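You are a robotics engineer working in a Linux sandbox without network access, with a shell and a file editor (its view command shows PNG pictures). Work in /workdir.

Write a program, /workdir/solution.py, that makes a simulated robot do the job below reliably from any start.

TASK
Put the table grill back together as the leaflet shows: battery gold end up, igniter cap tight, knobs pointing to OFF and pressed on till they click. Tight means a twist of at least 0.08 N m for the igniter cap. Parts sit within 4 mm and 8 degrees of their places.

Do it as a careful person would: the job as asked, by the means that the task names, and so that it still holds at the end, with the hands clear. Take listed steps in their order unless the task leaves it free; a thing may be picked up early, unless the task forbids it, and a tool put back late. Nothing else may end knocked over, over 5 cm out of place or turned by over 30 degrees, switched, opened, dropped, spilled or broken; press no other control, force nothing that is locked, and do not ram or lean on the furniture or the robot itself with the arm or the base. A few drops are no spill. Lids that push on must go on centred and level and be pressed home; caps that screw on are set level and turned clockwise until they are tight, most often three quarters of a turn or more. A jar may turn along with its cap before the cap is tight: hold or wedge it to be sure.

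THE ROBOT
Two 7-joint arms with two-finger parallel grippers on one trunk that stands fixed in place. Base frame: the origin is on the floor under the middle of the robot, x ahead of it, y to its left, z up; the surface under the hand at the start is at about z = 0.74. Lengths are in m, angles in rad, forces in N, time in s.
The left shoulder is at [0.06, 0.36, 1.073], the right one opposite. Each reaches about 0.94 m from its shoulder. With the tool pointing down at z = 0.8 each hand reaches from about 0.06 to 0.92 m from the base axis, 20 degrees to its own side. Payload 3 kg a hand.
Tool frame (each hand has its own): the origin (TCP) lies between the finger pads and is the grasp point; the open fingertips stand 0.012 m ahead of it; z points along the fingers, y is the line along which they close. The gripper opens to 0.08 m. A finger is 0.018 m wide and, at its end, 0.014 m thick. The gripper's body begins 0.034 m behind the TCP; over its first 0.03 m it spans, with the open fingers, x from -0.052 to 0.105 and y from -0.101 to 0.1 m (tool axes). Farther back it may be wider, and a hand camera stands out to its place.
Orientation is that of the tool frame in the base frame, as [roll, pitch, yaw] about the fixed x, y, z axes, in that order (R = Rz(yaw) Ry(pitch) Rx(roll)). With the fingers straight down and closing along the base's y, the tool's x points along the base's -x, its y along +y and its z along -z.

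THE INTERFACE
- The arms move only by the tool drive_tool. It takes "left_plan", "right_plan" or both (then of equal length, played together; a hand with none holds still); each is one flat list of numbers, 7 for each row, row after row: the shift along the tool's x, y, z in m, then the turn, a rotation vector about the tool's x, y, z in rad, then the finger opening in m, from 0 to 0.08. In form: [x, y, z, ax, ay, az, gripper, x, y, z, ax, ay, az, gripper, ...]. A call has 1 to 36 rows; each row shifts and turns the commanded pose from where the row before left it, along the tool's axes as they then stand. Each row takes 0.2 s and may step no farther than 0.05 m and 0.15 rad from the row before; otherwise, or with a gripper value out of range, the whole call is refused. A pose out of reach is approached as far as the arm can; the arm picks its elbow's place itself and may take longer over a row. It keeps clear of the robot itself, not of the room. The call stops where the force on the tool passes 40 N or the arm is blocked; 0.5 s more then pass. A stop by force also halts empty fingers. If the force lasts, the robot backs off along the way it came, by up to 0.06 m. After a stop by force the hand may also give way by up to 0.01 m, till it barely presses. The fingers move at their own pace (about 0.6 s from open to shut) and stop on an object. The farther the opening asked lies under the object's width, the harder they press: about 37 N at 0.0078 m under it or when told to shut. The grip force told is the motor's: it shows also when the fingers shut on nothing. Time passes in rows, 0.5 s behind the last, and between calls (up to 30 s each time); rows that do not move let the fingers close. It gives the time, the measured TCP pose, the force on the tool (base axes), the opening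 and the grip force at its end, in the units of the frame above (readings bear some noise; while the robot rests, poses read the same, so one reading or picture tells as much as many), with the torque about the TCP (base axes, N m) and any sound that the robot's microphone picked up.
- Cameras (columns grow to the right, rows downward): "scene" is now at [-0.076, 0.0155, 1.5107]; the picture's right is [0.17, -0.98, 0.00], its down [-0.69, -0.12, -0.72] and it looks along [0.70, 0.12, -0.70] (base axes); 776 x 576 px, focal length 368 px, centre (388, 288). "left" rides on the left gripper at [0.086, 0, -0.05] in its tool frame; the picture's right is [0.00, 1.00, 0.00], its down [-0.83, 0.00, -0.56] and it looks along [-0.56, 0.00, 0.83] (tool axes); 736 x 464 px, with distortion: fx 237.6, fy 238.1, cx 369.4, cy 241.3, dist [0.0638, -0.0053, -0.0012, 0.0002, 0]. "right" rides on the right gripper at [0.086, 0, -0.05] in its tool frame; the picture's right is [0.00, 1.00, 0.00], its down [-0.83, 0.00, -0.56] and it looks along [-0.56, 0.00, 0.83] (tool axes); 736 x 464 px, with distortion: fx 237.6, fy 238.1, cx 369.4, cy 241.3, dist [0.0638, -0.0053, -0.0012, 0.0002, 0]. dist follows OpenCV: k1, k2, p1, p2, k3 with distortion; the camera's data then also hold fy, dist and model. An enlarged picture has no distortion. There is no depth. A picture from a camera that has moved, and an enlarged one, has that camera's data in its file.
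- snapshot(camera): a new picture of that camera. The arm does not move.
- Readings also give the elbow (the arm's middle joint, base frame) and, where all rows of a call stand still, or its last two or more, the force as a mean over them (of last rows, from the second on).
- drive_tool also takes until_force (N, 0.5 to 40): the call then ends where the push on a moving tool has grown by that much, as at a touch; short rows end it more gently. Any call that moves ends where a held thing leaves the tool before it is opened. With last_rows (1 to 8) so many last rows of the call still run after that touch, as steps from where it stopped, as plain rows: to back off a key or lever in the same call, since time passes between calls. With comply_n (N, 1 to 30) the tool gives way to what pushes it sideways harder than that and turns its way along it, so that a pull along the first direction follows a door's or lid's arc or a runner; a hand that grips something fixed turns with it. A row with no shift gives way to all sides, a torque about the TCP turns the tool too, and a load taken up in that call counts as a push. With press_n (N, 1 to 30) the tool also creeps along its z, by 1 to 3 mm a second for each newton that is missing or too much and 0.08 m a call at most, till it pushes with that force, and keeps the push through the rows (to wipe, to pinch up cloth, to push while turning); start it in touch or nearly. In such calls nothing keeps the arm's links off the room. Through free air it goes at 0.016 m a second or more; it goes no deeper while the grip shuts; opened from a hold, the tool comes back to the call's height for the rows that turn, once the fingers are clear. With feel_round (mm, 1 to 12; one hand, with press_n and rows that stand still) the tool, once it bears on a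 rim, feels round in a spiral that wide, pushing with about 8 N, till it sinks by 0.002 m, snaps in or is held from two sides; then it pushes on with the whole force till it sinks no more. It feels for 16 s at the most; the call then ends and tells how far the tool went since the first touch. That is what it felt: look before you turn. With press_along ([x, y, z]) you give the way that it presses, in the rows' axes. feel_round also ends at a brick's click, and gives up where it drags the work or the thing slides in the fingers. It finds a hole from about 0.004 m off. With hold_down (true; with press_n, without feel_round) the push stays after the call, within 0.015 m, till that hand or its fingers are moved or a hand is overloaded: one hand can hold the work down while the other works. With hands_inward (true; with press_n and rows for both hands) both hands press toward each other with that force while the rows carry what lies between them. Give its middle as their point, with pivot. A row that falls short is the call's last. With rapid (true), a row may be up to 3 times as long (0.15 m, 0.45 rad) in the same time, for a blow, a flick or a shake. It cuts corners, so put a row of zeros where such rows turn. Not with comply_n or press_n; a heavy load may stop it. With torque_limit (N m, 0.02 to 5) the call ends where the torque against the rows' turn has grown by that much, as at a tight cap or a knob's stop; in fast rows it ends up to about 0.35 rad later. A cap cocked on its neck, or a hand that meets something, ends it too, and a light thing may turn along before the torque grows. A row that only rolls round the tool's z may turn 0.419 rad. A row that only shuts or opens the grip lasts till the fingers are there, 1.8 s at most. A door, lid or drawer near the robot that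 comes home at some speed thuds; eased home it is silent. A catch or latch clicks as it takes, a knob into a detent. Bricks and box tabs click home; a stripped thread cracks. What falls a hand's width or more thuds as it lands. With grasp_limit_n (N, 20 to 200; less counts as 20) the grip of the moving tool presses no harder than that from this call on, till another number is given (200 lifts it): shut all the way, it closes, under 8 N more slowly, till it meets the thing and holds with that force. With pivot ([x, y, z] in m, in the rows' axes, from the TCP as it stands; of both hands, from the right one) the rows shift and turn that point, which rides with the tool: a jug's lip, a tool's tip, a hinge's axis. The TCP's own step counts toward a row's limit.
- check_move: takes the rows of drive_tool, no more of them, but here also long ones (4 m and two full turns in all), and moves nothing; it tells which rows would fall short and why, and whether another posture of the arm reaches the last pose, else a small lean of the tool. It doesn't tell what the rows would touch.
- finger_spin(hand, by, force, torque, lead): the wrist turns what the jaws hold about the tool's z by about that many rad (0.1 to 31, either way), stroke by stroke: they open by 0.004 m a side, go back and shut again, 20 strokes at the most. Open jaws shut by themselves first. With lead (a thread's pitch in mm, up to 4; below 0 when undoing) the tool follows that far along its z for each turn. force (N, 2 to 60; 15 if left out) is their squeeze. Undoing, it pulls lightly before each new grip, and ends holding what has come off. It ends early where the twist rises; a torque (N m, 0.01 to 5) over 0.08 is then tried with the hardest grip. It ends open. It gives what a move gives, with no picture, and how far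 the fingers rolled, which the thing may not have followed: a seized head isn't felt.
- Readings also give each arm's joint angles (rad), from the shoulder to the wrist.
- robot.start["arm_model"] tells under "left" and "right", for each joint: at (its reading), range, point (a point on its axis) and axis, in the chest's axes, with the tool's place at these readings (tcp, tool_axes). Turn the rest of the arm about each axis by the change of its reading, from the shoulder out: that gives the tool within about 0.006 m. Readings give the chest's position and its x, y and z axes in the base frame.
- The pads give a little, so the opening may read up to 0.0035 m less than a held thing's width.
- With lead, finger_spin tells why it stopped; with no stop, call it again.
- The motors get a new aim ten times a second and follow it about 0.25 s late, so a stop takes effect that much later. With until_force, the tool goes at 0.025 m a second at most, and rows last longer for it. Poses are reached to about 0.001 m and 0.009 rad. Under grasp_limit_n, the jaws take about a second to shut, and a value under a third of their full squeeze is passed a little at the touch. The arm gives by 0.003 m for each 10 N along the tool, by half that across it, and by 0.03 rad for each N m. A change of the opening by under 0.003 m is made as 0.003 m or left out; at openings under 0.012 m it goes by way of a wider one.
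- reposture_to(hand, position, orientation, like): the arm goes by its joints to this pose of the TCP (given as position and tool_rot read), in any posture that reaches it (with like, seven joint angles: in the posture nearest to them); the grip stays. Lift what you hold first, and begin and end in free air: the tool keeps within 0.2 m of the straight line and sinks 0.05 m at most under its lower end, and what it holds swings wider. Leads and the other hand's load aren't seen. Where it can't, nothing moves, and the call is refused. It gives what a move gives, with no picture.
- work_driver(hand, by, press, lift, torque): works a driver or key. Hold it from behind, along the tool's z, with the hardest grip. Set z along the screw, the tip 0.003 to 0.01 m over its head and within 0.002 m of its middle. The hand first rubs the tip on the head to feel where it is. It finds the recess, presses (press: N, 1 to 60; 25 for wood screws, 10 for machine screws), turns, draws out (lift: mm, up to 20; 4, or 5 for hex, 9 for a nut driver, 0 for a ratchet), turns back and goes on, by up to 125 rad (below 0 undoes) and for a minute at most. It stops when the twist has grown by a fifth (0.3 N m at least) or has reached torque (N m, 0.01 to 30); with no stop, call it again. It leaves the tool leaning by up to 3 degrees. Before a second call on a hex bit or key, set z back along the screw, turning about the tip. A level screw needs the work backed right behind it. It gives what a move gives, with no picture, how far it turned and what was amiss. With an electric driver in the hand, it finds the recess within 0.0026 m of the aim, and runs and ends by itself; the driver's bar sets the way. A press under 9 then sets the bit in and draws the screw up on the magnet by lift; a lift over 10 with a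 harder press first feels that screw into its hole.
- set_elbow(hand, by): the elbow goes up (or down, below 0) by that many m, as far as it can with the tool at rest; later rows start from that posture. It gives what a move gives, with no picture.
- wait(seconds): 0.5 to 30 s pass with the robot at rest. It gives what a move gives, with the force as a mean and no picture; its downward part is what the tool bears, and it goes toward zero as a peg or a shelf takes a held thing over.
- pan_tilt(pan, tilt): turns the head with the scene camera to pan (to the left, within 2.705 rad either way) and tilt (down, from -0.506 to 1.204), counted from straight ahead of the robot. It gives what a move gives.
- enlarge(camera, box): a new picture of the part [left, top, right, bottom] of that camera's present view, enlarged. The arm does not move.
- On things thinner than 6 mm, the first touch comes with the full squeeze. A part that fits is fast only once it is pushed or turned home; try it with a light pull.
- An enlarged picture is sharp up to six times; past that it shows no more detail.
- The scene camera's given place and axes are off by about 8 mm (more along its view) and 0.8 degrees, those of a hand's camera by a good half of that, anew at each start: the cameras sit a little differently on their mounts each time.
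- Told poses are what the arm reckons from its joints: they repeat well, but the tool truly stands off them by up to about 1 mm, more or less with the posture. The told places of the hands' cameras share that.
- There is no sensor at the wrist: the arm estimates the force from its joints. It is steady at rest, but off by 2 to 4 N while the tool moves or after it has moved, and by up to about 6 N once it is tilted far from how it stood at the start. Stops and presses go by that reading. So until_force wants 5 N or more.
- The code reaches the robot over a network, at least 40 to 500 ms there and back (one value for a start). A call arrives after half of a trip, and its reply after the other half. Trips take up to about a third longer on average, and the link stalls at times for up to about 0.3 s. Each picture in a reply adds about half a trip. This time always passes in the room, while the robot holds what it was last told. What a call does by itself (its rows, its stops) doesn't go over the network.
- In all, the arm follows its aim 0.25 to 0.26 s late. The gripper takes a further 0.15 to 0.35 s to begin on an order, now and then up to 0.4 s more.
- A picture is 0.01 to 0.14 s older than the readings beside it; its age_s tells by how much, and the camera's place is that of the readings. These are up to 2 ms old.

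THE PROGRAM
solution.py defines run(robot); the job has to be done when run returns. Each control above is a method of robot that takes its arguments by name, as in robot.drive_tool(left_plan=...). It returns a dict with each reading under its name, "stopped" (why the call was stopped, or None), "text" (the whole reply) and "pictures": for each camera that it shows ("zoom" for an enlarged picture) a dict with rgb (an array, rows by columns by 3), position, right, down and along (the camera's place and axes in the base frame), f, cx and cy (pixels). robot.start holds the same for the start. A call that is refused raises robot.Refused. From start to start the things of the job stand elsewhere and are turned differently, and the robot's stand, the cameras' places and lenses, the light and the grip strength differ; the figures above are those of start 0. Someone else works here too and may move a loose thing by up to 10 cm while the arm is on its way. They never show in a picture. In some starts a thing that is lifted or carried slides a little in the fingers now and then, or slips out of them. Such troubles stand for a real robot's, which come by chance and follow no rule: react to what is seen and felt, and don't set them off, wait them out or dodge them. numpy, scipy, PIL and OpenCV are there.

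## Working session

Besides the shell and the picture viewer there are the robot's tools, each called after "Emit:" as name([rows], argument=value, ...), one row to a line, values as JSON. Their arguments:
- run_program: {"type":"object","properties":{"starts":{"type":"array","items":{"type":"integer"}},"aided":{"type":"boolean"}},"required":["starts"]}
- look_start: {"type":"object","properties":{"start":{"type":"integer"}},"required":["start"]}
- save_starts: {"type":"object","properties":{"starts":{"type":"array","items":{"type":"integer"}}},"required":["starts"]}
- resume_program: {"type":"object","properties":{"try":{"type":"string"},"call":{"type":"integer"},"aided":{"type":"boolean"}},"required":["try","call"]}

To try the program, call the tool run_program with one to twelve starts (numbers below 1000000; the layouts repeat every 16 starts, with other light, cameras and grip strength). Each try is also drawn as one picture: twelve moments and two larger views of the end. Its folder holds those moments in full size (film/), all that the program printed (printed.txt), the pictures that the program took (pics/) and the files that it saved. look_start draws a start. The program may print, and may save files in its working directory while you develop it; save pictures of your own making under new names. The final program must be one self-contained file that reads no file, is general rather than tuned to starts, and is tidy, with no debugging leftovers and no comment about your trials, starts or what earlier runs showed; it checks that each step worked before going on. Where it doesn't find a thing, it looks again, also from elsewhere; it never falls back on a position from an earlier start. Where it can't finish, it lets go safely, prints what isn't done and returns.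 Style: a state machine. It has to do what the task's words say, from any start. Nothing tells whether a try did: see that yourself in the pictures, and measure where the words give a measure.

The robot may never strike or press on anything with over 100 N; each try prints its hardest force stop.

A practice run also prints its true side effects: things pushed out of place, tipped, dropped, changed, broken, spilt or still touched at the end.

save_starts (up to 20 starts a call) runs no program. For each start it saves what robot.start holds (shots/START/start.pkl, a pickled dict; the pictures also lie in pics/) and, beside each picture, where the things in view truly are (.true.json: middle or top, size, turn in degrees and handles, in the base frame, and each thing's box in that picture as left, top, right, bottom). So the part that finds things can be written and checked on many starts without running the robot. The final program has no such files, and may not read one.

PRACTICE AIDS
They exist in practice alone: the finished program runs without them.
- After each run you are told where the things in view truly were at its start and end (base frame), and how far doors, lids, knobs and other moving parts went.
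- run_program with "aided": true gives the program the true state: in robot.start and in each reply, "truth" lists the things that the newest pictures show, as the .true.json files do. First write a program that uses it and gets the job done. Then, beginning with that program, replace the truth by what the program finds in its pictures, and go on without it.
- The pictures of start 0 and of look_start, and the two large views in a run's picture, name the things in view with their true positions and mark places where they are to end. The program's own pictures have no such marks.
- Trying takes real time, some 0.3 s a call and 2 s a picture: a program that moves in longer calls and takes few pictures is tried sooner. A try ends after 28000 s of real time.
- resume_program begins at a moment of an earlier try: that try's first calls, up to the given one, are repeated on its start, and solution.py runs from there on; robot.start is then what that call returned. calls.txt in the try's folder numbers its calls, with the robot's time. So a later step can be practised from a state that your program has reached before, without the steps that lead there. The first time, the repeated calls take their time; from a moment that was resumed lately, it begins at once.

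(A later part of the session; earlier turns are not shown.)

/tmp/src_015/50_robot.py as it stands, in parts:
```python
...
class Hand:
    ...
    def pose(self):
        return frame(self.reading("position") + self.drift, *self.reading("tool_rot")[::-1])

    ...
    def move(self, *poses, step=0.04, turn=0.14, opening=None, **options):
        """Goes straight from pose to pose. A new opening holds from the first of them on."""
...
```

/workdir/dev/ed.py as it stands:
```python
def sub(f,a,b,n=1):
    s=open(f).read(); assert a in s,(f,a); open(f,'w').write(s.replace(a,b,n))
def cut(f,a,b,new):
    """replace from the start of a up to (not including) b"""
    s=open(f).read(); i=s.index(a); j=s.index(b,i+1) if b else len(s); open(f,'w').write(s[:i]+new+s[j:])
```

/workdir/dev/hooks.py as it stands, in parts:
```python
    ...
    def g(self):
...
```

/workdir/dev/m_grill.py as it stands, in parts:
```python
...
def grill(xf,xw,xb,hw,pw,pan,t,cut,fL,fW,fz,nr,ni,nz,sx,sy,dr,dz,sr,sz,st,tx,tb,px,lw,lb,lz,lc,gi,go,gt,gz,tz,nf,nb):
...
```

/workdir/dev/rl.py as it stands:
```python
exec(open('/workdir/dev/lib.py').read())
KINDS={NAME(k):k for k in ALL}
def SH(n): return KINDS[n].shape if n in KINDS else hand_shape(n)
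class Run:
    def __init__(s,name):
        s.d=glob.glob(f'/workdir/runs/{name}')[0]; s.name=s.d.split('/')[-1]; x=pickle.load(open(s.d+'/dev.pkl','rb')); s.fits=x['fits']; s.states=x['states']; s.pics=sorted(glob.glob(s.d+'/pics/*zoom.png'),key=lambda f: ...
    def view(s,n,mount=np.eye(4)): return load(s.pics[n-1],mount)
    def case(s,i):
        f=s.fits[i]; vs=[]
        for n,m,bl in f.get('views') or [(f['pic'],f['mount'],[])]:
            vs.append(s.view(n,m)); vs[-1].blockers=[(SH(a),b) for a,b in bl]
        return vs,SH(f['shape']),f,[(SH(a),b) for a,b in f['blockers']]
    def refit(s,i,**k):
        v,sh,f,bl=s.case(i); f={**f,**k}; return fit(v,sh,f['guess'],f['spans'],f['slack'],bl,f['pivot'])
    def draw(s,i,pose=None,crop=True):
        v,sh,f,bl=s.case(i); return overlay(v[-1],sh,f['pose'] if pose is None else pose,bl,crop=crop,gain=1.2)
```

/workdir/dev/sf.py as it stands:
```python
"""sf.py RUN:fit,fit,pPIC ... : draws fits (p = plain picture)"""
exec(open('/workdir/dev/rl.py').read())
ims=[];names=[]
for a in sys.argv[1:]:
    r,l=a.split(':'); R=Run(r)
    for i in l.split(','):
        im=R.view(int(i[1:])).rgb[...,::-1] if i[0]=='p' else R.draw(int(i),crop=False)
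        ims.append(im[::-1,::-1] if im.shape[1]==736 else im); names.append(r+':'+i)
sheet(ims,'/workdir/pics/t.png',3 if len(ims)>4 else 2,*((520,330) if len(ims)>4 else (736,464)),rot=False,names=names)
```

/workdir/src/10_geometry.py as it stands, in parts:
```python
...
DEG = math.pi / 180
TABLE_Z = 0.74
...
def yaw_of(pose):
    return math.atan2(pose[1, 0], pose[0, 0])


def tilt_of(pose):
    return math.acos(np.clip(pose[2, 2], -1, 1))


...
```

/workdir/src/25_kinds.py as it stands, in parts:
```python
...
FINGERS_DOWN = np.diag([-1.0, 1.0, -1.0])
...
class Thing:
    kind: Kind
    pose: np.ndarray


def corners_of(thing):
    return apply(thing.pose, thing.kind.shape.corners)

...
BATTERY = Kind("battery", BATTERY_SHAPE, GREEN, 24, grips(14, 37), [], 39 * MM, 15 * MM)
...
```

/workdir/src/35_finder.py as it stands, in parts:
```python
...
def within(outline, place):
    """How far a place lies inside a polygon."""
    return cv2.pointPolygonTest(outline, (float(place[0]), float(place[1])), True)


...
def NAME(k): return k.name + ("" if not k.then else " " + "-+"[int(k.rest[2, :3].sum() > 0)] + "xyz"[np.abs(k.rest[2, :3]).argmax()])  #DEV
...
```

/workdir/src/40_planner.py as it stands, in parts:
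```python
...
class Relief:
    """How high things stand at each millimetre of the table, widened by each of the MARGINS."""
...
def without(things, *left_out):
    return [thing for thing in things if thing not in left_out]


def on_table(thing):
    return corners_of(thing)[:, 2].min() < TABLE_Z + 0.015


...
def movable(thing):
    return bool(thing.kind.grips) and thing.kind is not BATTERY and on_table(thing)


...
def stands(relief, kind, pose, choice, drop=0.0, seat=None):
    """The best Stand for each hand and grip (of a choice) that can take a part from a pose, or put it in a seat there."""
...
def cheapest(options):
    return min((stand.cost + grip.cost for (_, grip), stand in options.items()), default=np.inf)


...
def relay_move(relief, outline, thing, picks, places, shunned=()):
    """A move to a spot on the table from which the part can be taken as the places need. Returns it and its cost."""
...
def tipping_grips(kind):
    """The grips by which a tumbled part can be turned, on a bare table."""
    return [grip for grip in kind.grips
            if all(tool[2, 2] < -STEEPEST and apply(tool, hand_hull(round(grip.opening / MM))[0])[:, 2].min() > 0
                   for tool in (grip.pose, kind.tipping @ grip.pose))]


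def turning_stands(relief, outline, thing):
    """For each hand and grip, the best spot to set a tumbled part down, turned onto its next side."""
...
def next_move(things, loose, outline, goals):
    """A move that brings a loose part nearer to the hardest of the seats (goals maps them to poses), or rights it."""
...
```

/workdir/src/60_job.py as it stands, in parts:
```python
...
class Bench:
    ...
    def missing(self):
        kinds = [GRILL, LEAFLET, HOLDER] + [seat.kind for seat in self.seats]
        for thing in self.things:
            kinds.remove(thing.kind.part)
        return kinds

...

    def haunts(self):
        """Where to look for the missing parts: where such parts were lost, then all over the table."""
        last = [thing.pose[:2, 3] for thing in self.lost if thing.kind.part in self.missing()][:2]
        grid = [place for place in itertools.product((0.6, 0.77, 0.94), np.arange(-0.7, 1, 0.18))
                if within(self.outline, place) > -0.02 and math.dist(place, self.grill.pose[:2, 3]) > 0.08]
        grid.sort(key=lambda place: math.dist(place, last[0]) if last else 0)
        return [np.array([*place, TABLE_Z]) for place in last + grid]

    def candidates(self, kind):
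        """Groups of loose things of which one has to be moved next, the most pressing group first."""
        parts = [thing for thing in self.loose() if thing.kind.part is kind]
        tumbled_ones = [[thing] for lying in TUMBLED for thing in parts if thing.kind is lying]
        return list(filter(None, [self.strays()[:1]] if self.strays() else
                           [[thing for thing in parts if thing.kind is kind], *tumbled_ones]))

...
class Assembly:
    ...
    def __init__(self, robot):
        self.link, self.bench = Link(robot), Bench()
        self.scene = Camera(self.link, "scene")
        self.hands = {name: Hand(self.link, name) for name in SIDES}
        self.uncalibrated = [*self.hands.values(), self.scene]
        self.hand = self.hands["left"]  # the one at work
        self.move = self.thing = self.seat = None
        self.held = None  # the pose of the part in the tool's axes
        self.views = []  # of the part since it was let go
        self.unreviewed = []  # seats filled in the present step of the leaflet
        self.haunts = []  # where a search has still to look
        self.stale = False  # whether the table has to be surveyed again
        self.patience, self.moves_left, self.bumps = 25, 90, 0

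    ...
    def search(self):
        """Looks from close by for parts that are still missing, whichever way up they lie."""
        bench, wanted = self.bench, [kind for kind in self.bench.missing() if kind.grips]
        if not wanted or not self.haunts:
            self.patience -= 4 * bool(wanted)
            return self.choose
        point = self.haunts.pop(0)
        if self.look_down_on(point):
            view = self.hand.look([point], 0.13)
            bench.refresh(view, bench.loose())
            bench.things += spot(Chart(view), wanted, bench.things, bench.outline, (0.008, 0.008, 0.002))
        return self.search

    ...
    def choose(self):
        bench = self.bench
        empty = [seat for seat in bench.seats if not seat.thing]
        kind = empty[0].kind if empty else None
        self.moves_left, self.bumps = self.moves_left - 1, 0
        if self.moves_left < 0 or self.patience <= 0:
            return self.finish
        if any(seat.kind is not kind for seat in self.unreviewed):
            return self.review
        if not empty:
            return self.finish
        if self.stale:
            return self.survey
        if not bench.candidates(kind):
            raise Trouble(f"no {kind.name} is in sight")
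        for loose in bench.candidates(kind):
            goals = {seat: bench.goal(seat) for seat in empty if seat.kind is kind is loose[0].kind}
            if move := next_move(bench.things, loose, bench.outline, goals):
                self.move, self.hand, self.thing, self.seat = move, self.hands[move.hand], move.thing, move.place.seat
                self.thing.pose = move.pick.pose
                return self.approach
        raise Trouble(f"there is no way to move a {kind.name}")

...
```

```bash
cd /workdir; for n in 33 34 35 36; do echo "== $n"; grep -E "MOVE|TROUBLE|missing|DROPPED" runs/017_start$n/log.txt | cut -c1-210 | uniq -c | awk '{ $1=$1; print }' | head -40; done
```

```text
== 33
1 missing [] [('briquette', 0.82, 1.32, 0.79, [0.807, 0.028, 0.74, 0]), ('grate', 0.35, 1.4, 0.9, [0.61, 0.405, 0.74, 0])] cpu 11
1 missing [] [] cpu 0
1 DROPPED igniter cap pic 19
1 DROPPED briquette pic 21
1 DROPPED briquette pic 23
1 DROPPED burner pic 25
1 DROPPED knob pic 27
1 DROPPED battery pic 29
1 missing ['battery', 'igniter cap', 'knob'] [('battery', 0.87, 0.85, 0.56, [0.786, -0.191, 0.744, 0]), ('battery', 0.77, 0.85, 0.57, [0.786, -0.191, 0.744, 0]), ('battery', 0.63, 0.85, 0.57, [0.786, -0.191, 0.
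1 missing ['knob'] [('battery +x', 0.87, 1.36, 0.89, [0.818, -0.199, 0.74, 0], '+x:1.36/0.89 ry:0.61/0.39'), ('knob +y', 0.62, 1.3, 0.84, [0.644, -0.228, 0.74, 0], '+y:1.30/0.84 -y:1.22/0.76 +x:1.02/0.62'), ('i
1 missing ['knob'] [('knob -y', 0.55, 1.33, 0.96, [0.647, -0.228, 0.74, 0], '-y:1.33/0.96 +y:1.31/0.95 ob:0.67/0.51')] cpu 2
1 missing ['knob'] [('knob +y', 0.74, 1.25, 0.82, [0.645, -0.229, 0.74, 0], '+y:1.25/0.82 -y:1.22/0.80 ob:0.86/0.43')] cpu 3
1 missing ['knob'] [('knob +y', 0.87, 1.26, 0.79, [0.646, -0.228, 0.74, 0], '+y:1.26/0.79 -y:1.09/0.69 ob:0.80/0.42')] cpu 2
2 missing ['knob'] [] cpu 0
1 missing [] [('knob -y', 0.9, 1.31, 0.72, [0.647, -0.228, 0.74, 0], '-y:1.31/0.72 +y:1.27/0.72 ob:0.94/0.45')] cpu 3
1 missing [] [] cpu 0
1 MOVE igniter cap +x r w31 l25 r0 x5 (0.627,-0.282 h49 c0.3)->(0.724,-0.320 h105 c0.3) up0 TURN cpu 1
1 MOVE briquette r w41 l20 r0 x-10 (0.842,-0.084 h24 c0.4)->(0.602,0.049 h75 c0.0) up0 RELAY cpu 2
1 MOVE briquette r w41 l-0 r0 x0 (0.722,-0.079 h-9 c0.2)->(0.620,-0.342 h45 c0.0) up0 RELAY cpu 2
1 MOVE igniter cap r w31 l-0 r0 x0 (0.721,-0.319 h45 c0.0)->(0.665,-0.382 h-30 c0.0) up0 RELAY cpu 2
1 MOVE knob -y r w34 l-0 r0 x2 (0.648,-0.226 h49 c0.1)->(0.562,0.138 h-0 c0.0) up0 RELAY cpu 2
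1 MOVE briquette l w41 l-0 r0 x0 (0.663,-0.093 h-40 c0.4)->(0.560,0.238 h-0 c0.0) up0 RELAY cpu 2
1 MOVE knob r w11 l-0 r0 x0 (0.628,-0.157 h59 c0.1)->(0.650,-0.022 h90 c0.0) up0 RELAY cpu 2
1 MOVE knob -y l w34 l5 r0 x2 (0.562,0.138 h-0 c0.1)->(0.590,-0.164 h-105 c0.0) up0 RELAY cpu 3
1 MOVE knob -y r w34 l30 r0 x4 (0.589,-0.166 h75 c0.0)->(0.657,-0.209 h-45 c0.2) up0 TURN cpu 2
1 MOVE knob r w11 l-0 r0 x0 (0.664,-0.210 h47 c0.0)->(0.560,0.138 h-0 c0.0) up0 RELAY cpu 2
1 TROUBLE the knob is no longer where it was
1 missing [] [('briquette', 0.84, 1.22, 0.7, [0.688, 0.03, 0.74, 0]), ('briquette', 0.79, 1.27, 0.75, [0.807, 0.028, 0.74, 0]), ('grate', 0.35, 1.4, 0.89, [0.61, 0.405, 0.74, 0])] cpu 12
1 missing [] [] cpu 0
1 MOVE knob r w11 l-0 r0 x0 (0.663,-0.209 h80 c0.0)->(0.560,0.136 h-0 c0.0) up0 RELAY cpu 2
1 TROUBLE there is no way to move a grease cup
1 missing [] [('briquette', 0.84, 1.21, 0.7, [0.688, 0.03, 0.74, 0]), ('briquette', 0.79, 1.27, 0.75, [0.807, 0.028, 0.74, 0]), ('grate', 0.35, 1.4, 0.89, [0.61, 0.405, 0.74, 0])] cpu 12
1 missing [] [] cpu 0
1 TROUBLE there is no way to move a grease cup
1 missing [] [('briquette', 0.83, 1.33, 0.8, [0.807, 0.028, 0.74, 0]), ('briquette', 0.83, 1.18, 0.69, [0.688, 0.031, 0.74, 0]), ('grate', 0.35, 1.4, 0.89, [0.61, 0.405, 0.74, 0])] cpu 12
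1 missing [] [] cpu 0
1 TROUBLE there is no way to move a grease cup
1 missing [] [('briquette', 0.83, 1.33, 0.79, [0.807, 0.028, 0.74, 0]), ('briquette', 0.83, 1.19, 0.69, [0.688, 0.031, 0.74, 0]), ('grate', 0.35, 1.4, 0.89, [0.61, 0.405, 0.74, 0])] cpu 11
1 missing [] [] cpu 0
1 TROUBLE there is no way to move a grease cup
== 34
1 missing [] [('briquette', 0.4, 1.0, 0.62, [0.599, -0.117, 0.74, 0]), ('briquette', 0.4, 1.0, 0.62, [0.699, -0.134, 0.74, 0]), ('briquette', 0.39, 1.02, 0.62, [0.762, -0.207, 0.74, 0]), ('briquette', 0.38, 0.9
1 missing [] [] cpu 0
1 DROPPED knob pic 19
1 DROPPED battery pic 21
1 DROPPED briquette pic 23
1 DROPPED briquette pic 25
1 DROPPED igniter cap pic 27
1 TROUBLE the burner is no longer where it was
1 DROPPED burner pic 30
1 missing ['briquette', 'briquette', 'battery', 'knob'] [('battery', 0.92, 0.82, 0.43, [0.685, -0.269, 0.744, 0]), ('battery', 0.9, 0.81, 0.42, [0.685, -0.269, 0.744, 0]), ('battery', 0.81, 0.82, 0.43, [0.685,
1 missing ['battery', 'knob'] [('battery +x', 0.93, 1.2, 0.92, [0.705, -0.276, 0.74, 0], '+x:1.20/0.92 +x:1.12/0.88 ry:0.64/0.58'), ('briquette +x', 0.93, 1.22, 0.75, [0.683, -0.223, 0.74, 0], '+x:1.22/0.75 +y:
1 missing [] [('battery +x', 0.86, 1.28, 0.76, [0.705, -0.277, 0.74, 0], '+x:1.28/0.76 ry:0.00/0.00'), ('knob -y', 0.57, 1.26, 0.79, [0.73, -0.256, 0.74, 0], '-y:1.26/0.79 +y:1.00/0.54 ob:0.94/0.52')] cpu 3
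1 missing [] [] cpu 0
1 MOVE briquette +x r w41 l25 r0 x7 (0.677,-0.225 h0 c2.1)->(0.766,-0.443 h105 c0.5) up0 TURN cpu 1
1 MOVE briquette r w33 l-0 r0 x0 (0.597,-0.117 h84 c0.0)->(0.573,-0.349 h45 c0.0) up0 RELAY cpu 3
1 MOVE briquette r w33 l-0 r0 x0 (0.763,-0.207 h86 c0.1)->(0.618,-0.429 h45 c0.0) up0 RELAY cpu 3
1 MOVE briquette r w41 l-0 r0 x0 (0.622,-0.191 h14 c0.0)->(0.738,-0.349 h45 c0.0) up0 RELAY cpu 3
1 MOVE knob -y r w34 l-0 r0 x2 (0.732,-0.253 h56 c0.1)->(0.725,-0.488 h30 c0.0) up0 RELAY cpu 3
1 MOVE battery +x r w14 l-0 r0 x14 (0.720,-0.279 h-12 c0.2)->(0.697,-0.276 h75 c0.0) up0 RELAY cpu 3
1 MOVE battery +x r w14 l-45 r0 x17 (0.698,-0.273 h75 c0.1)->(0.706,-0.280 h-75 c0.2) up0 TURN cpu 3
1 TROUBLE something is in the way beside the battery
1 missing [] [('briquette', 0.39, 0.96, 0.56, [0.778, -0.151, 0.74, 0]), ('briquette', 0.36, 0.96, 0.56, [0.778, -0.15, 0.74, 0]), ('briquette', 0.36, 1.01, 0.62, [0.861, -0.242, 0.74, 0]), ('briquette', 0.29,
1 missing [] [] cpu 0
1 MOVE battery +x r w14 l-45 r0 x17 (0.698,-0.274 h75 c0.0)->(0.691,-0.280 h-75 c0.2) up0 TURN cpu 3
1 MOVE knob -y r w34 l-0 r0 x2 (0.725,-0.489 h30 c0.0)->(0.723,-0.511 h-90 c0.0) up0 RELAY cpu 3
1 MOVE knob -y r w34 l30 r0 x4 (0.724,-0.514 h90 c0.1)->(0.628,-0.221 h120 c0.5) up0 TURN cpu 3
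1 MOVE knob r w11 l-0 r0 x0 (0.624,-0.219 h22 c0.0)->(0.678,-0.469 h45 c0.0) up0 RELAY cpu 2
1 TROUBLE the knob is no longer where it was
1 missing [] [('briquette', 0.39, 0.96, 0.56, [0.778, -0.151, 0.74, 0]), ('briquette', 0.35, 0.96, 0.57, [0.778, -0.15, 0.74, 0]), ('briquette', 0.27, 0.96, 0.56, [0.778, -0.151, 0.74, 0]), ('grate', 0.3, 1.37,
1 missing [] [] cpu 0
1 MOVE knob r w11 l-0 r0 x0 (0.623,-0.218 h56 c0.0)->(0.678,-0.469 h45 c0.0) up0 RELAY cpu 2
1 TROUBLE there is no way to move a grease cup
1 missing [] [('briquette', 0.39, 0.97, 0.57, [0.778, -0.15, 0.74, 0]), ('briquette', 0.36, 1.01, 0.61, [0.861, -0.242, 0.74, 0]), ('briquette', 0.36, 0.97, 0.57, [0.778, -0.15, 0.74, 0]), ('briquette', 0.27, 0
1 missing [] [] cpu 0
1 TROUBLE there is no way to move a grease cup
1 missing [] [('briquette', 0.39, 0.96, 0.57, [0.778, -0.15, 0.74, 0]), ('briquette', 0.36, 1.01, 0.62, [0.861, -0.242, 0.74, 0]), ('briquette', 0.35, 0.95, 0.56, [0.778, -0.15, 0.74, 0]), ('briquette', 0.28, 0
1 missing [] [] cpu 0
1 TROUBLE there is no way to move a grease cup
1 missing [] [('briquette', 0.39, 0.96, 0.57, [0.778, -0.15, 0.74, 0]), ('briquette', 0.36, 0.96, 0.56, [0.778, -0.151, 0.74, 0]), ('briquette', 0.28, 0.96, 0.57, [0.778, -0.15, 0.74, 0]), ('grate', 0.3, 1.38,
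1 missing [] [] cpu 0
== 35
1 missing [] [] cpu 10
1 missing [] [] cpu 0
1 DROPPED burner pic 18
1 DROPPED igniter cap pic 20
1 DROPPED briquette pic 22
1 DROPPED battery pic 24
1 DROPPED briquette pic 26
1 DROPPED knob pic 28
1 missing ['briquette', 'battery', 'igniter cap', 'knob'] [('briquette', 0.8, 0.85, 0.43, [0.759, -0.068, 0.74, 0]), ('briquette', 0.51, 0.84, 0.44, [0.744, -0.066, 0.74, 0]), ('briquette', 0.45, 0.87, 0.44, [0
1 missing ['briquette', 'igniter cap', 'knob'] [('battery +x', 0.95, 1.41, 0.92, [0.689, -0.333, 0.74, 0], '+x:1.41/0.92 ry:0.56/0.39'), ('knob -y', 0.83, 1.25, 0.84, [0.659, -0.331, 0.74, 0], '-y:1.25/0.84 +y:
1 missing ['igniter cap', 'knob'] [('briquette +y', 0.87, 1.33, 0.8, [0.74, -0.065, 0.74, 0], '+y:1.33/0.80 +x:0.96/0.50 -z:0.86/0.53')] cpu 4
1 missing ['igniter cap', 'knob'] [] cpu 1
1 missing ['knob'] [('igniter cap +x', 0.72, 1.11, 0.71, [0.743, -0.372, 0.74, 0], '+x:1.11/0.71 +x:1.02/0.77 +y:0.98/0.54'), ('knob -y', 0.6, 1.07, 0.82, [0.653, -0.329, 0.751, 51], '-y:1.07/0.82 +y:1.06/0.82
1 missing ['knob'] [] cpu 1
1 missing ['knob'] [] cpu 0
1 missing ['knob'] [] cpu 1
1 missing ['knob'] [('knob -y', 0.35, 0.98, 0.73, [0.646, -0.339, 0.765, 19], '-y:0.98/0.73 +y:0.96/0.72 +y:0.90/0.53')] cpu 15
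1 missing ['knob'] [] cpu 1
1 missing ['knob'] [] cpu 0
1 missing ['knob'] [] cpu 1
2 missing ['knob'] [] cpu 0
1 missing ['knob'] [] cpu 1
1 missing ['knob'] [] cpu 0
1 missing ['knob'] [] cpu 1
2 missing ['knob'] [] cpu 0
1 missing ['knob'] [] cpu 1
4 missing ['knob'] [] cpu 0
1 MOVE igniter cap +x r w31 l25 r0 x5 (0.738,-0.371 h-16 c0.9)->(0.832,-0.341 h120 c0.5) up0 TURN cpu 1
1 TROUBLE the igniter cap is no longer where it was
1 missing ['igniter cap', 'knob'] [('knob', 0.66, 0.89, 0.49, [0.746, -0.372, 0.74, 0]), ('knob', 0.43, 0.88, 0.52, [0.661, -0.329, 0.74, 0]), ('knob', 0.33, 0.9, 0.48, [0.741, -0.374, 0.74, 0]), ('knob', 0.27,
1 missing [] [('knob +y', 0.73, 1.26, 0.89, [0.745, -0.379, 0.743, 41], '+y:1.26/0.89 +x:1.14/0.69 +y:1.05/0.57'), ('igniter cap +x', 0.57, 1.33, 0.86, [0.657, -0.333, 0.74, 0], '+x:1.33/0.86 -z:0.76/0.50 ap:0.
1 missing [] [] cpu 0
1 MOVE knob r w11 l-0 r0 x0 (0.592,-0.225 h36 c0.0)->(0.638,-0.082 h60 c0.0) up0 RELAY cpu 2
1 MOVE briquette r w33 l-0 r0 x0 (0.623,-0.140 h82 c0.1)->(0.773,-0.122 h-15 c0.0) up0 RELAY cpu 2
1 MOVE briquette r w41 l-0 r0 x0 (0.707,-0.143 h-9 c0.2)->(0.578,0.058 h15 c0.0) up0 RELAY cpu 2
1 MOVE briquette +y r w33 l-40 r0 x2 (0.738,-0.063 h-64 c2.7)->(0.652,-0.164 h60 c0.0) up0 RELAY cpu 3
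1 MOVE briquette +y r w33 l-0 r0 x5 (0.651,-0.167 h60 c0.0)->(0.731,-0.087 h120 c0.0) up0 RELAY cpu 2
1 MOVE briquette +y r w33 l20 r0 x7 (0.733,-0.087 h121 c0.1)->(0.634,-0.198 h135 c0.2) up0 TURN cpu 3
1 MOVE briquette r w41 l-0 r0 x0 (0.640,-0.204 h45 c0.0)->(0.728,-0.082 h120 c0.0) up0 RELAY cpu 2
1 MOVE battery +x r w14 l-15 r0 x-25 (0.694,-0.308 h76 c2.5)->(0.668,-0.397 h90 c0.0) up0 RELAY cpu 3
== 36
1 missing [] [('briquette', 0.74, 1.25, 0.8, [0.678, -0.134, 0.74, 0]), ('briquette', 0.65, 1.23, 0.8, [0.743, -0.143, 0.74, 0]), ('briquette', 0.43, 1.21, 0.82, [0.808, -0.171, 0.74, 0]), ('briquette', 0.34, 1
1 missing [] [] cpu 0
1 DROPPED briquette pic 19
1 DROPPED knob pic 21
1 DROPPED briquette pic 23
1 DROPPED burner pic 25
1 DROPPED battery pic 27
1 missing ['briquette', 'briquette', 'briquette', 'battery', 'knob'] [('briquette', 0.86, 0.95, 0.59, [0.729, -0.213, 0.74, 0]), ('briquette', 0.78, 0.95, 0.59, [0.729, -0.213, 0.74, 0]), ('briquette', 0.64, 1.
1 missing ['knob'] [('battery +x', 0.89, 1.18, 0.92, [0.786, -0.343, 0.75, 26], '+x:1.18/0.92 ry:0.91/0.65 +x:0.38/0.00'), ('briquette', 0.88, 0.84, 0.68, [0.688, -0.165, 0.749, 47], 'te:0.84/0.68 +y:0.79/0.54
3 missing ['knob'] [] cpu 1
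1 missing ['knob'] [] cpu 26
1 missing ['knob'] [('knob -y', 0.56, 1.0, 0.71, [0.551, -0.274, 0.739, 21], '-y:1.00/0.71 +y:0.98/0.68 -y:0.93/0.54'), ('knob -y', 0.3, 0.99, 0.7, [0.552, -0.276, 0.74, 30], '-y:0.99/0.70 +y:0.99/0.69 -y:0.92/
1 missing ['knob'] [] cpu 20
1 missing ['knob'] [] cpu 0
1 missing ['knob'] [] cpu 1
1 missing ['knob'] [] cpu 0
1 missing ['knob'] [] cpu 1
3 missing ['knob'] [] cpu 0
1 missing ['knob'] [('knob -y', 0.47, 0.94, 0.89, [0.785, 0.166, 0.746, 27], '-y:0.94/0.89 +y:0.87/0.68 -y:0.86/0.66'), ('knob -y', 0.38, 0.93, 0.89, [0.775, 0.169, 0.744, 14], '-y:0.93/0.89 +y:0.87/0.68 -y:0.8
4 missing ['knob'] [] cpu 0
1 missing ['knob'] [] cpu 1
3 missing ['knob'] [] cpu 0
1 MOVE briquette r w41 l10 r0 x-9 (0.721,-0.213 h-5 c0.5)->(0.713,-0.479 h30 c0.0) up0 RELAY cpu 2
1 MOVE briquette +x r w41 l-25 r0 x3 (0.698,-0.227 h140 c1.1)->(0.705,-0.257 h75 c0.0) up0 RELAY cpu 1
1 MOVE briquette +x r w41 l20 r0 x7 (0.704,-0.260 h76 c0.0)->(0.619,-0.369 h60 c0.3) up0 TURN cpu 1
1 MOVE briquette -z r w33 l-25 r0 x0 (0.683,-0.191 h99 c0.5)->(0.693,-0.195 h-15 c0.0) up0 RELAY cpu 2
1 TROUBLE the briquette is no longer where it was
1 missing ['briquette', 'knob'] [('briquette', 0.64, 1.23, 0.82, [0.743, -0.143, 0.74, 0]), ('briquette', 0.43, 1.22, 0.83, [0.808, -0.171, 0.74, 0]), ('briquette', 0.34, 1.16, 0.89, [0.603, -0.121, 0.74, 0]),
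1 missing ['knob'] [('briquette +y', 0.92, 1.51, 0.94, [0.685, -0.19, 0.74, 0], '+y:1.51/0.94 +x:1.07/0.58 -z:0.74/0.33')] cpu 3
4 missing ['knob'] [] cpu 1
1 missing ['knob'] [('knob +y', 0.56, 0.99, 0.69, [0.551, -0.276, 0.741, 31], '+y:0.99/0.69 -y:0.98/0.69 +y:0.96/0.57'), ('knob +y', 0.29, 0.98, 0.69, [0.551, -0.276, 0.741, 31], '+y:0.98/0.69 -y:0.98/0.69 -y:0
2 missing ['knob'] [] cpu 0
1 missing ['knob'] [] cpu 24
1 missing ['knob'] [] cpu 0
1 missing ['knob'] [] cpu 1
1 missing ['knob'] [('knob +y', 0.21, 0.93, 0.79, [0.539, -0.277, 0.74, 0], '+y:0.93/0.79 -y:0.83/0.63 -y:0.65/0.61')] cpu 5
2 missing ['knob'] [] cpu 0
1 missing ['knob'] [] cpu 18
1 missing ['knob'] [('knob -y', 0.49, 0.87, 0.68, [0.778, 0.167, 0.74, 0], '-y:0.87/0.68 -y:0.83/0.78 ob:0.79/0.75'), ('knob -y', 0.39, 0.84, 0.63, [0.778, 0.162, 0.74, 0], '-y:0.84/0.63 -y:0.84/0.79 ob:0.84/0.
2 missing ['knob'] [] cpu 0
```

```bash
cd /workdir; cat dev/lib.py | head -60; cat > /tmp/a.py <<'E'
exec(open('/workdir/dev/rl.py').read())
for n in range(32,40):
    R=Run(f'017_start{n}'); s=R.states[-1]
    print(n,[(k,p[:3,3].round(3).tolist(),round(yaw_of(p)/DEG),round(tilt_of(p)/DEG)) for k,p in s['things'] if KINDS[k].then or tilt_of(p)>0.03], len(s['things']))
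E
python3 /tmp/a.py
```

```text
import os; os.environ['OMP_NUM_THREADS']='1'
exec(open('/workdir/dev/shapefit.py').read())
for f in sorted(glob.glob('/workdir/src/*.py')): exec(compile(open(f).read(),f,'exec'))
import time
NAMES={'table grill':GRILL,'grease cup':CUP,'burner tube':BURNER,'briquette tray':TRAY,'cooking grate':GRATE,'ceramic briquette':BRIQUETTE}
def truths(T): return [Thing(NAMES[t['name']],frame(t['centre'][:2]+[.74],(t['yaw']+90)*DEG)) for t in T if t['name'] in NAMES]
32 [('briquette -z', [0.679, 0.035, 0.74], 21, 0), ('battery +x', [0.719, -0.128, 0.74], 135, 0)] 22
33 [('battery +x', [0.819, -0.199, 0.74], -10, 0)] 22
34 [('briquette -z', [0.709, -0.064, 0.749], -18, 48)] 22
35 [('knob +y', [0.746, -0.378, 0.745], -124, 42)] 22
36 [] 21
37 [('knob +y', [0.764, -0.204, 0.749], 115, 67)] 22
38 [] 22
39 [('knob +y', [0.768, -0.244, 0.74], -73, 0), ('briquette -z', [0.842, -0.046, 0.74], 96, 0), ('battery +x', [0.726, -0.422, 0.74], -168, 0)] 21
```

```bash
cd /workdir; for n in 32 37 38 39; do echo "== $n"; grep -E "MOVE|TROUBLE|DROPPED" runs/017_start$n/log.txt | sed -E 's/ cpu [0-9]+//; s/ up0//; s/briquette/bq/; s/ r0//; s/ c[0-9.]+\)/)/g; s/0\././g' | cut -c1-110 | uniq -c | awk '{ $1=$1; print }' | head -36; done; ls runs/017_start32
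```

```text
== 32
1 DROPPED knob pic 18
1 DROPPED igniter cap pic 20
1 DROPPED bq pic 22
1 DROPPED bq pic 24
1 DROPPED battery pic 26
1 MOVE igniter cap +x r w31 l-45 x6 (.616,-.344 h38)->(.659,-.326 h-75) TURN
1 MOVE bq -z r w41 l35 x10 (.735,-.107 h-157)->(.647,-.161 h75) TURN
1 MOVE bq +x r w41 l20 x7 (.643,-.173 h74)->(.640,-.163 h135) TURN
1 MOVE bq r w33 l5 x-0 (.739,.001 h96)->(.630,-.228 h60) RELAY
1 MOVE bq r w41 l-0 x0 (.577,.078 h11)->(.600,-.308 h15) RELAY
1 MOVE bq r w41 l5 x-0 (.600,-.051 h-1)->(.735,-.368 h45) RELAY
1 MOVE bq r w41 l-0 x-8 (.753,-.090 h24)->(.654,-.394 h45) RELAY
1 MOVE bq r w41 l20 x-10 (.805,-.031 h39)->(.848,-.215 h45) RELAY
1 MOVE battery +x r w14 l-0 x14 (.817,-.258 h111)->(.725,-.118 h-45) RELAY
1 MOVE battery +x r w14 l-0 x14 (.730,-.115 h135)->(.794,-.204 h15) RELAY
1 MOVE battery +x r w14 l-0 x14 (.795,-.206 h15)->(.710,-.118 h135) RELAY
1 TROUBLE something is in the way beside the battery
1 MOVE battery +x r w14 l-0 x14 (.795,-.206 h15)->(.711,-.119 h135) RELAY
1 MOVE battery +x r w14 l-0 x14 (.711,-.118 h135)->(.795,-.209 h-0) RELAY
1 MOVE battery +x r w14 l-0 x14 (.795,-.207 h0)->(.711,-.119 h135) RELAY
1 MOVE battery +x r w14 l-0 x14 (.710,-.120 h135)->(.795,-.209 h-0) RELAY
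1 MOVE battery +x r w14 l-0 x14 (.795,-.208 h0)->(.711,-.119 h135) RELAY
1 MOVE battery +x r w14 l-0 x14 (.710,-.120 h135)->(.795,-.209 h-0) RELAY
1 MOVE battery +x r w14 l-0 x14 (.795,-.211 h0)->(.711,-.119 h135) RELAY
1 MOVE battery +x r w14 l-0 x14 (.711,-.118 h135)->(.795,-.209 h-0) RELAY
1 MOVE battery +x r w14 l-0 x14 (.795,-.207 h0)->(.711,-.119 h135) RELAY
1 MOVE battery +x r w14 l-0 x14 (.710,-.120 h135)->(.795,-.209 h-0) RELAY
1 MOVE battery +x r w14 l-0 x14 (.794,-.212 h-0)->(.711,-.119 h135) RELAY
1 MOVE battery +x r w14 l-0 x14 (.711,-.119 h136)->(.795,-.209 h-0) RELAY
1 MOVE battery +x r w14 l-0 x14 (.795,-.209 h-0)->(.711,-.119 h135) RELAY
1 MOVE battery +x r w14 l-0 x14 (.711,-.119 h135)->(.795,-.209 h-0) RELAY
1 MOVE battery +x r w14 l-0 x14 (.794,-.209 h-0)->(.711,-.119 h135) RELAY
1 MOVE battery +x r w14 l-0 x14 (.711,-.119 h135)->(.795,-.209 h-0) RELAY
1 MOVE battery +x r w14 l-0 x14 (.795,-.209 h-0)->(.711,-.119 h135) RELAY
1 MOVE battery +x r w14 l-0 x14 (.712,-.119 h135)->(.794,-.205 h15) RELAY
1 MOVE battery +x r w14 l-0 x14 (.795,-.205 h15)->(.711,-.119 h135) RELAY
== 37
1 DROPPED bq pic 18
1 DROPPED igniter cap pic 20
1 DROPPED bq pic 22
1 DROPPED burner pic 24
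1 DROPPED battery pic 26
1 DROPPED knob pic 28
1 MOVE igniter cap -z r w31 l25 x3 (.620,-.334 h60)->(.628,-.357 h120) TURN
1 MOVE igniter cap +x r w31 l25 x5 (.627,-.362 h120)->(.633,-.361 h60) TURN
1 MOVE igniter cap r w31 l-0 x0 (.634,-.361 h45)->(.587,-.104 h75) RELAY
1 MOVE bq l w41 l-20 x10 (.691,-.156 h-155)->(.754,.387 h-75) RELAY
5 TROUBLE there is no way to move a grease cup
1 MOVE battery +x r w51 l-5 x-0 (.751,-.346 h-18)->(.662,-.364 h30) RELAY
1 TROUBLE the battery is no longer where it was
1 MOVE bq r w33 l-0 x0 (.747,-.166 h85)->(.602,-.384 h45) RELAY
1 MOVE bq r w41 l10 x-9 (.819,-.171 h-14)->(.821,-.450 h45) RELAY
1 MOVE grease cup r w36 l5 x-10 (.825,-.270 h6)->(.744,-.451 h45) RELAY
1 MOVE bq r w33 l20 x-0 (.696,-.070 h96)->(.586,-.445 h60) RELAY
1 MOVE grease cup r w36 l-0 x0 (.752,-.443 h45)->(.692,-.084 h90) RELAY
1 MOVE grease cup r w36 l5 x-0 (.692,-.084 h90)->(.691,-.444 h30) RELAY
1 MOVE grease cup r w36 l-0 x0 (.691,-.444 h30)->(.692,-.084 h90) RELAY
1 MOVE grease cup r w36 l5 x-0 (.692,-.084 h90)->(.691,-.444 h30) RELAY
1 MOVE grease cup r w36 l-0 x0 (.692,-.444 h29)->(.692,-.084 h90) RELAY
1 MOVE bq r w33 l-0 x0 (.752,-.098 h82)->(.752,-.444 h45) RELAY
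1 MOVE bq r w41 l15 x-9 (.744,-.438 h-45)->(.764,-.092 h75) RELAY
1 MOVE bq r w41 l5 x-8 (.764,-.091 h75)->(.746,-.450 h45) RELAY
1 MOVE bq r w33 l15 x-0 (.752,-.444 h135)->(.766,-.085 h75) RELAY
1 MOVE bq r w33 l15 x-0 (.766,-.085 h75)->(.736,-.444 h45) RELAY
1 MOVE bq r w41 l15 x-1 (.737,-.443 h-46)->(.766,-.085 h75) RELAY
1 MOVE bq r w41 l5 x-8 (.765,-.092 h75)->(.746,-.450 h45) RELAY
1 MOVE bq r w41 l15 x-9 (.745,-.449 h45)->(.764,-.092 h75) RELAY
1 MOVE bq r w41 l5 x-8 (.764,-.090 h74)->(.746,-.450 h45) RELAY
1 TROUBLE the bq has not come along
1 MOVE battery +x r w14 l-45 x17 (.737,-.350 h-109)->(.792,-.396 h-60) TURN
1 TROUBLE the battery is no longer where it was
1 MOVE battery +x r w51 l-0 x0 (.740,-.339 h-17)->(.692,-.404 h30) RELAY
1 MOVE battery +x r w14 l-45 x17 (.700,-.419 h-61)->(.672,-.395 h-60) TURN
== 38
1 DROPPED knob pic 18
1 TROUBLE the bq is no longer where it was
1 DROPPED bq pic 21
1 DROPPED burner pic 23
1 DROPPED igniter cap pic 25
1 DROPPED bq pic 27
1 DROPPED battery pic 29
1 MOVE bq +x r w24 l5 x-0 (.815,-.254 h81)->(.708,-.333 h-45) RELAY
1 MOVE bq +x r w41 l25 x7 (.703,-.339 h45)->(.650,-.407 h75) TURN
1 MOVE igniter cap +x r w31 l25 x5 (.743,-.437 h45)->(.738,-.431 h105) TURN
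1 MOVE grate r w5 l35 x-27 (.670,.167 h-6)->(.891,-.423 h10) RAKE
1 MOVE battery +x r w14 l15 x15 (.857,-.366 h41)->(.765,-.528 h75) RELAY
1 MOVE battery +x r w14 l20 x26 (.853,-.354 h44)->(.762,-.538 h75) RELAY
1 TROUBLE the battery has not arrived
1 MOVE battery +x r w14 l25 x-26 (.910,-.338 h13)->(.748,-.559 h75) RELAY
1 MOVE battery +x r w14 l-45 x17 (.758,-.516 h75)->(.753,-.485 h-75) TURN
1 MOVE knob -y r w34 l30 x4 (.609,-.330 h64)->(.695,-.504 h-90) TURN
== 39
1 DROPPED knob pic 18
1 DROPPED burner pic 20
1 DROPPED bq pic 22
1 TROUBLE the bq is no longer where it was
1 DROPPED bq pic 25
1 DROPPED battery pic 27
1 MOVE bq r w33 l25 x-0 (.848,-.129 h79)->(.679,-.233 h60) RELAY
1 MOVE bq r w41 l10 x7 (.776,-.147 h28)->(.683,-.305 h60) RELAY
1 MOVE bq r w41 l10 x-9 (.838,-.210 h13)->(.822,-.456 h30) RELAY
1 MOVE bq r w33 l-0 x0 (.747,-.189 h125)->(.680,-.372 h75) RELAY
1 TROUBLE the bq is no longer where it was
1 MOVE bq r w33 l-0 x0 (.747,-.189 h125)->(.680,-.372 h75) RELAY
1 TROUBLE the bq is no longer where it was
1 MOVE bq r w33 l-0 x0 (.747,-.189 h125)->(.680,-.372 h75) RELAY
1 TROUBLE the bq is no longer where it was
1 MOVE bq r w33 l-0 x0 (.747,-.189 h125)->(.680,-.372 h75) RELAY
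1 TROUBLE the bq is no longer where it was
1 MOVE bq r w33 l-0 x0 (.747,-.189 h125)->(.680,-.372 h75) RELAY
1 TROUBLE the bq is no longer where it was
1 MOVE bq r w33 l-0 x0 (.747,-.189 h125)->(.680,-.372 h75) RELAY
1 TROUBLE the bq is no longer where it was
1 MOVE bq r w33 l-0 x0 (.747,-.189 h125)->(.680,-.372 h75) RELAY
1 TROUBLE the bq is no longer where it was
1 MOVE bq r w33 l-0 x0 (.747,-.189 h125)->(.680,-.372 h75) RELAY
1 TROUBLE the bq is no longer where it was
1 MOVE bq r w33 l-0 x0 (.747,-.189 h125)->(.680,-.372 h75) RELAY
1 TROUBLE the bq is no longer where it was
1 MOVE bq r w33 l-0 x0 (.747,-.189 h125)->(.680,-.372 h75) RELAY
1 TROUBLE the bq is no longer where it was
calls.txt
dev.pkl
film
film.png
log.txt
pics
printed.txt
solution.py
```

```bash
cd /workdir; cat > /tmp/a.py <<'E'
exec(open('/workdir/dev/rl.py').read())
def load_state(R,i):
    s=R.states[i]; return [Thing(KINDS[k],p) for k,p in s['things']],s['outline']
def gs(g):
    h, r, l = Rotation.from_matrix(g.pose[:3, :3] @ FINGERS_DOWN).as_euler("ZXY", degrees=True); return f"h{h:.0f} l{-l:.0f} o{g.opening*1e3:.0f} c{g.cost:.1f}"
for n,idx in ((32,(12,13)),(33,(-1,))):
  R=Run(f'017_start{n}')
  for i in idx:
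    T,o=load_state(R,i); t=[x for x in T if x.kind.part is BATTERY][0]; rel=Relief(without(T,t))
    print(n,i,t.pose[:3,3].round(3),round(yaw_of(t.pose)/DEG),[gs(g) for g in tipping_grips(t.kind)])
    pl=turning_stands(rel,o,t); pk=stands(rel,t.kind,t.pose,t.kind.grips)
    print('  places',[(h,gs(g),round(s.cost,1), pk.get((h,g)) and round(pk[h,g].cost,1)) for (h,g),s in pl.items()], len(pk), cheapest(pk))
    m,c=relay_move(rel,o,t,pk,pl); print('  relay',c)
E
python3 /tmp/a.py; python3 dev/sf.py 017_start33:p29,p40 ; grep -n -B6 -m1 "TROUBLE the briquette is no longer" <(tail -n +900 runs/017_start39/log.txt) | cut -c1-150
```

```text
32 12 [ 0.721 -0.128  0.74 ] 135 ['h-0 l-50 o26 c2.8', 'h-0 l-50 o21 c3.2', 'h-0 l-45 o26 c2.2', 'h-0 l-45 o21 c2.6']
  places [('left', 'h-0 l-50 o26 c2.8', np.float64(0.6), None), ('left', 'h-0 l-50 o21 c3.2', np.float64(0.6), None), ('left', 'h-0 l-45 o26 c2.2', np.float64(0.7), None), ('left', 'h-0 l-45 o21 c2.6', np.float64(0.7), None), ('right', 'h-0 l-50 o26 c2.8', np.float64(0.2), np.float64(0.2)), ('right', 'h-0 l-50 o21 c3.2', np.float64(0.2), np.float64(0.2)), ('right', 'h-0 l-45 o26 c2.2', np.float64(0.2), np.float64(0.1)), ('right', 'h-0 l-45 o21 c2.6', np.float64(0.2), np.float64(0.1))] 86 0.06061976123229016
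  relay 2.6354741680325615
32 13 [ 0.781 -0.207  0.74 ] 0 ['h-0 l-50 o26 c2.8', 'h-0 l-50 o21 c3.2', 'h-0 l-45 o26 c2.2', 'h-0 l-45 o21 c2.6']
  places [('left', 'h-0 l-50 o26 c2.8', np.float64(0.4), None), ('left', 'h-0 l-50 o21 c3.2', np.float64(0.4), None), ('left', 'h-0 l-45 o26 c2.2', np.float64(0.5), None), ('left', 'h-0 l-45 o21 c2.6', np.float64(0.5), None), ('right', 'h-0 l-50 o26 c2.8', np.float64(0.2), None), ('right', 'h-0 l-50 o21 c3.2', np.float64(0.2), None), ('right', 'h-0 l-45 o26 c2.2', np.float64(0.2), None), ('right', 'h-0 l-45 o21 c2.6', np.float64(0.2), None)] 34 0.052346579842461154
  relay 2.695166549697657
33 -1 [ 0.819 -0.199  0.74 ] -10 ['h-0 l-50 o26 c2.8', 'h-0 l-50 o21 c3.2', 'h-0 l-45 o26 c2.2', 'h-0 l-45 o21 c2.6']
  places [('left', 'h-0 l-50 o26 c2.8', np.float64(0.3), None), ('left', 'h-0 l-50 o21 c3.2', np.float64(0.3), None), ('left', 'h-0 l-45 o26 c2.2', np.float64(0.5), None), ('left', 'h-0 l-45 o21 c2.6', np.float64(0.5), None), ('right', 'h-0 l-50 o26 c2.8', np.float64(0.2), None), ('right', 'h-0 l-50 o21 c3.2', np.float64(0.2), None), ('right', 'h-0 l-45 o26 c2.2', np.float64(0.2), None), ('right', 'h-0 l-45 o21 c2.6', np.float64(0.2), None)] 0 inf
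  relay inf
```

```bash
cd /workdir; cat >> dev/rl.py <<'E'
def load_state(R,i):
    s=R.states[i]; return [Thing(KINDS[k],p) for k,p in s['things']],s['outline']
def gs(g):
    h, r, l = Rotation.from_matrix(g.pose[:3, :3] @ FINGERS_DOWN).as_euler("ZXY", degrees=True); return f"h{h:.0f} l{-l:.0f} x{g.pose[0,3]*1e3:.0f} o{g.opening*1e3:.0f} c{g.cost:.1f}"
def show(m):
    if not m: return str(m)
    def d(st):
        T = st.pose @ m.grip.pose; h, r, l = Rotation.from_matrix(T[:3, :3] @ FINGERS_DOWN).as_euler("ZXY", degrees=True); return f"({T[0,3]:.3f},{T[1,3]:.3f} h{h:.0f} c{st.cost:.1f})"
    return f"{NAME(m.thing.kind)} {m.hand[0]} {gs(m.grip)} {d(m.pick)}->{d(m.place)} {'SEAT' if m.place.seat else 'RAKE' if m.place.raked else 'TURN' if m.place.turned else 'RELAY'}"
E
cat > /tmp/a.py <<'E'
exec(open('/workdir/dev/rl.py').read())
for n,idx in ((32,(11,12,13,14)),(33,(-1,))):
  R=Run(f'017_start{n}')
  for i in idx:
    T,o=load_state(R,i); t=[x for x in T if x.kind.part is BATTERY][0]
    print(n,i,R.states[i]['call'],t.pose[:3,3].round(3),round(yaw_of(t.pose)/DEG),show(next_move(T,[t],o,{})))
E
python3 /tmp/a.py; grep -n -A45 "CHOOSE after call" runs/017_start32/log.txt | grep -E "CHOOSE|MOVE|APPROACH|GRASP|fit.*battery" | sed -n '75,95p' | cut -c1-170
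```

```text
32 11 302 [ 0.781 -0.21   0.74 ] 15 battery +x r h-0 l-0 x14 o26 c0.0 (0.795,-0.206 h15 c0.1)->(0.711,-0.119 h135 c0.0) RELAY
32 12 318 [ 0.721 -0.128  0.74 ] 135 battery +x r h-0 l-45 x17 o26 c2.2 (0.709,-0.116 h135 c0.1)->(0.671,-0.120 h-60 c0.2) TURN
32 13 334 [ 0.781 -0.207  0.74 ] 0 battery +x r h-0 l-0 x14 o26 c0.0 (0.795,-0.207 h0 c0.1)->(0.711,-0.119 h135 c0.0) RELAY
32 14 350 [ 0.72 -0.13  0.74] 135 battery +x r h-0 l-45 x17 o26 c2.2 (0.708,-0.118 h135 c0.1)->(0.699,-0.122 h-45 c0.2) TURN
33 -1 400 [ 0.819 -0.199  0.74 ] -10 None
630-  MOVE battery +x r w14 l-0 r0 x14 (0.710,-0.120 h135 c0.1)->(0.795,-0.209 h-0 c0.0) up0 RELAY cpu 4
631-APPROACH after call 350
634-   fit125 pic84 battery +x s=0.95 mm [ 0.1 -0.1 -0.4] deg [0.  0.  0.2]
637-GRASP after call 353
648-   fit128 pic85 battery +x s=0.93 mm [-0.7 -0.1 -0.6] deg [0.  0.1 0.6]
658-   fit129 pic86 battery +x s=0.93 mm [0.4 0.9 0.6] deg [0.  0.  0.1]
659:CHOOSE after call 366
660-  MOVE battery +x r w14 l-0 r0 x14 (0.795,-0.208 h0 c0.1)->(0.711,-0.119 h135 c0.0) up0 RELAY cpu 5
661-APPROACH after call 366
664-   fit130 pic87 battery +x s=0.97 mm [0.2 0.1 0.2] deg [ 0.   0.  -0.1]
666-GRASP after call 369
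677-   fit132 pic88 battery +x s=0.95 mm [ 0.   0.4 -0.1] deg [-0.  -0.4  0.5]
687-   fit133 pic89 battery +x s=0.95 mm [-0.4 -0.7 -0.3] deg [0.  0.  0.5]
688:CHOOSE after call 382
689-  MOVE battery +x r w14 l-0 r0 x14 (0.710,-0.120 h135 c0.1)->(0.795,-0.209 h-0 c0.0) up0 RELAY cpu 4
690-APPROACH after call 382
693-   fit134 pic90 battery +x s=0.95 mm [ 0.2 -0.1 -0.3] deg [0.  0.  0.1]
696-GRASP after call 385
707-   fit137 pic91 battery +x s=0.95 mm [-0.  -0.2 -0. ] deg [ 0.  -0.1  0.4]
717-   fit138 pic92 battery +x s=0.99 mm [ 0.8 -2.3  0.2] deg [0.  0.  0.1]
718:CHOOSE after call 398
```

View /workdir/pics/t.png

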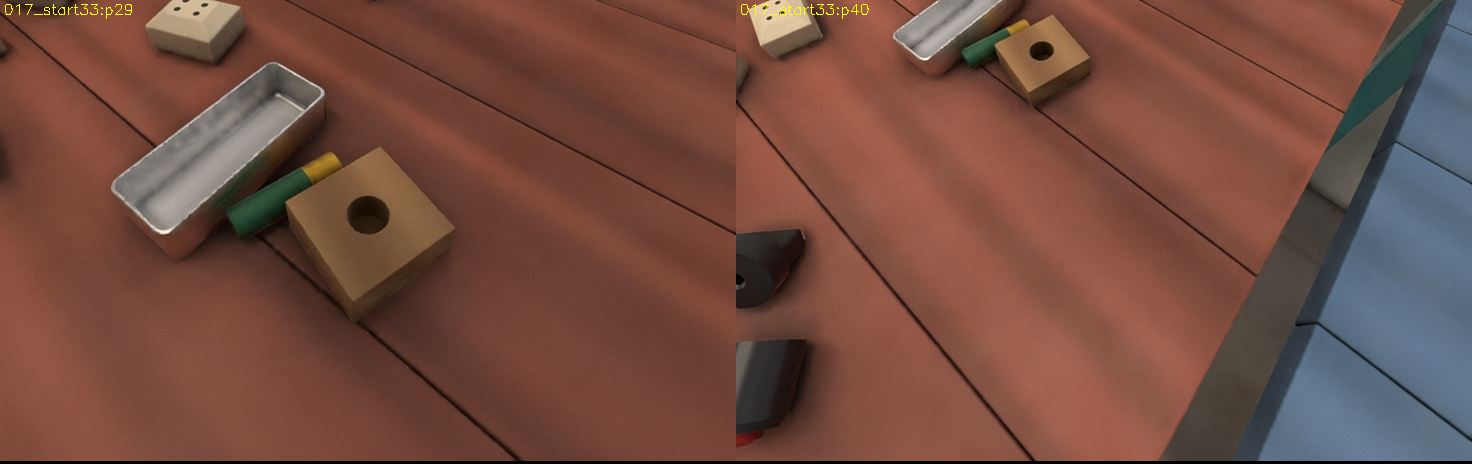

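```bash
cd /workdir; cp -r src /tmp/src_017; cat > /tmp/e.py <<'E'
exec(open('/workdir/dev/ed.py').read())
J='/workdir/src/60_job.py'; P='/workdir/src/40_planner.py'; K='/workdir/src/25_kinds.py'
cut(J,'    def haunts(self):','    def candidates','''    def last_places(self):
        """Where parts such as the missing ones were lost."""
        return [thing.pose[:2, 3] for thing in self.lost if thing.kind.part in self.missing()][:2]

    def haunts(self):
        """Where to look for the missing parts: where they were lost, then all over the table."""
        last = self.last_places()
        grid = [place for place in itertools.product((0.6, 0.77, 0.94), np.arange(-0.7, 1, 0.18))
                if within(self.outline, place) > -0.02 and math.dist(place, self.grill.pose[:2, 3]) > 0.08]
        return last + sorted(grid, key=lambda place: math.dist(place, last[0]) if last else 0)

''')
sub(J,'''        if not wanted or not self.haunts:
            self.patience -= 4 * bool(wanted)
            return self.choose
        point = self.haunts.pop(0)
''','''        if self.stale and not self.haunts:
            return self.survey
        if not wanted or not self.haunts:
            self.patience -= 4 * bool(wanted)
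            return self.choose
        point = np.array([*self.haunts.pop(0), TABLE_Z])
''')
sub(J,'''            self.held = None
        return self.finish if self.patience <= 0 else self.find_grill if self.uncalibrated else self.survey''','''            self.held = None
        self.haunts = bench.last_places()[:1]
        return self.finish if self.patience <= 0 else self.find_grill if self.uncalibrated else self.search''')
sub(J,'''                self.thing.pose = move.pick.pose
''','''                self.thing.pose, self.thing.tries = move.pick.pose, self.thing.tries + 1
''')
sub(K,'''    kind: Kind
    pose: np.ndarray


def corners_of''','''    kind: Kind
    pose: np.ndarray
    tries: int = 0  # to move it


def corners_of''')
sub(P,'''thing.kind is not BATTERY and on_table(thing)''','''thing.kind is not BATTERY and on_table(thing) and thing.tries < 3''')
E
python3 /tmp/e.py; python3 dev/build.py
```

```text
2060 lines
```

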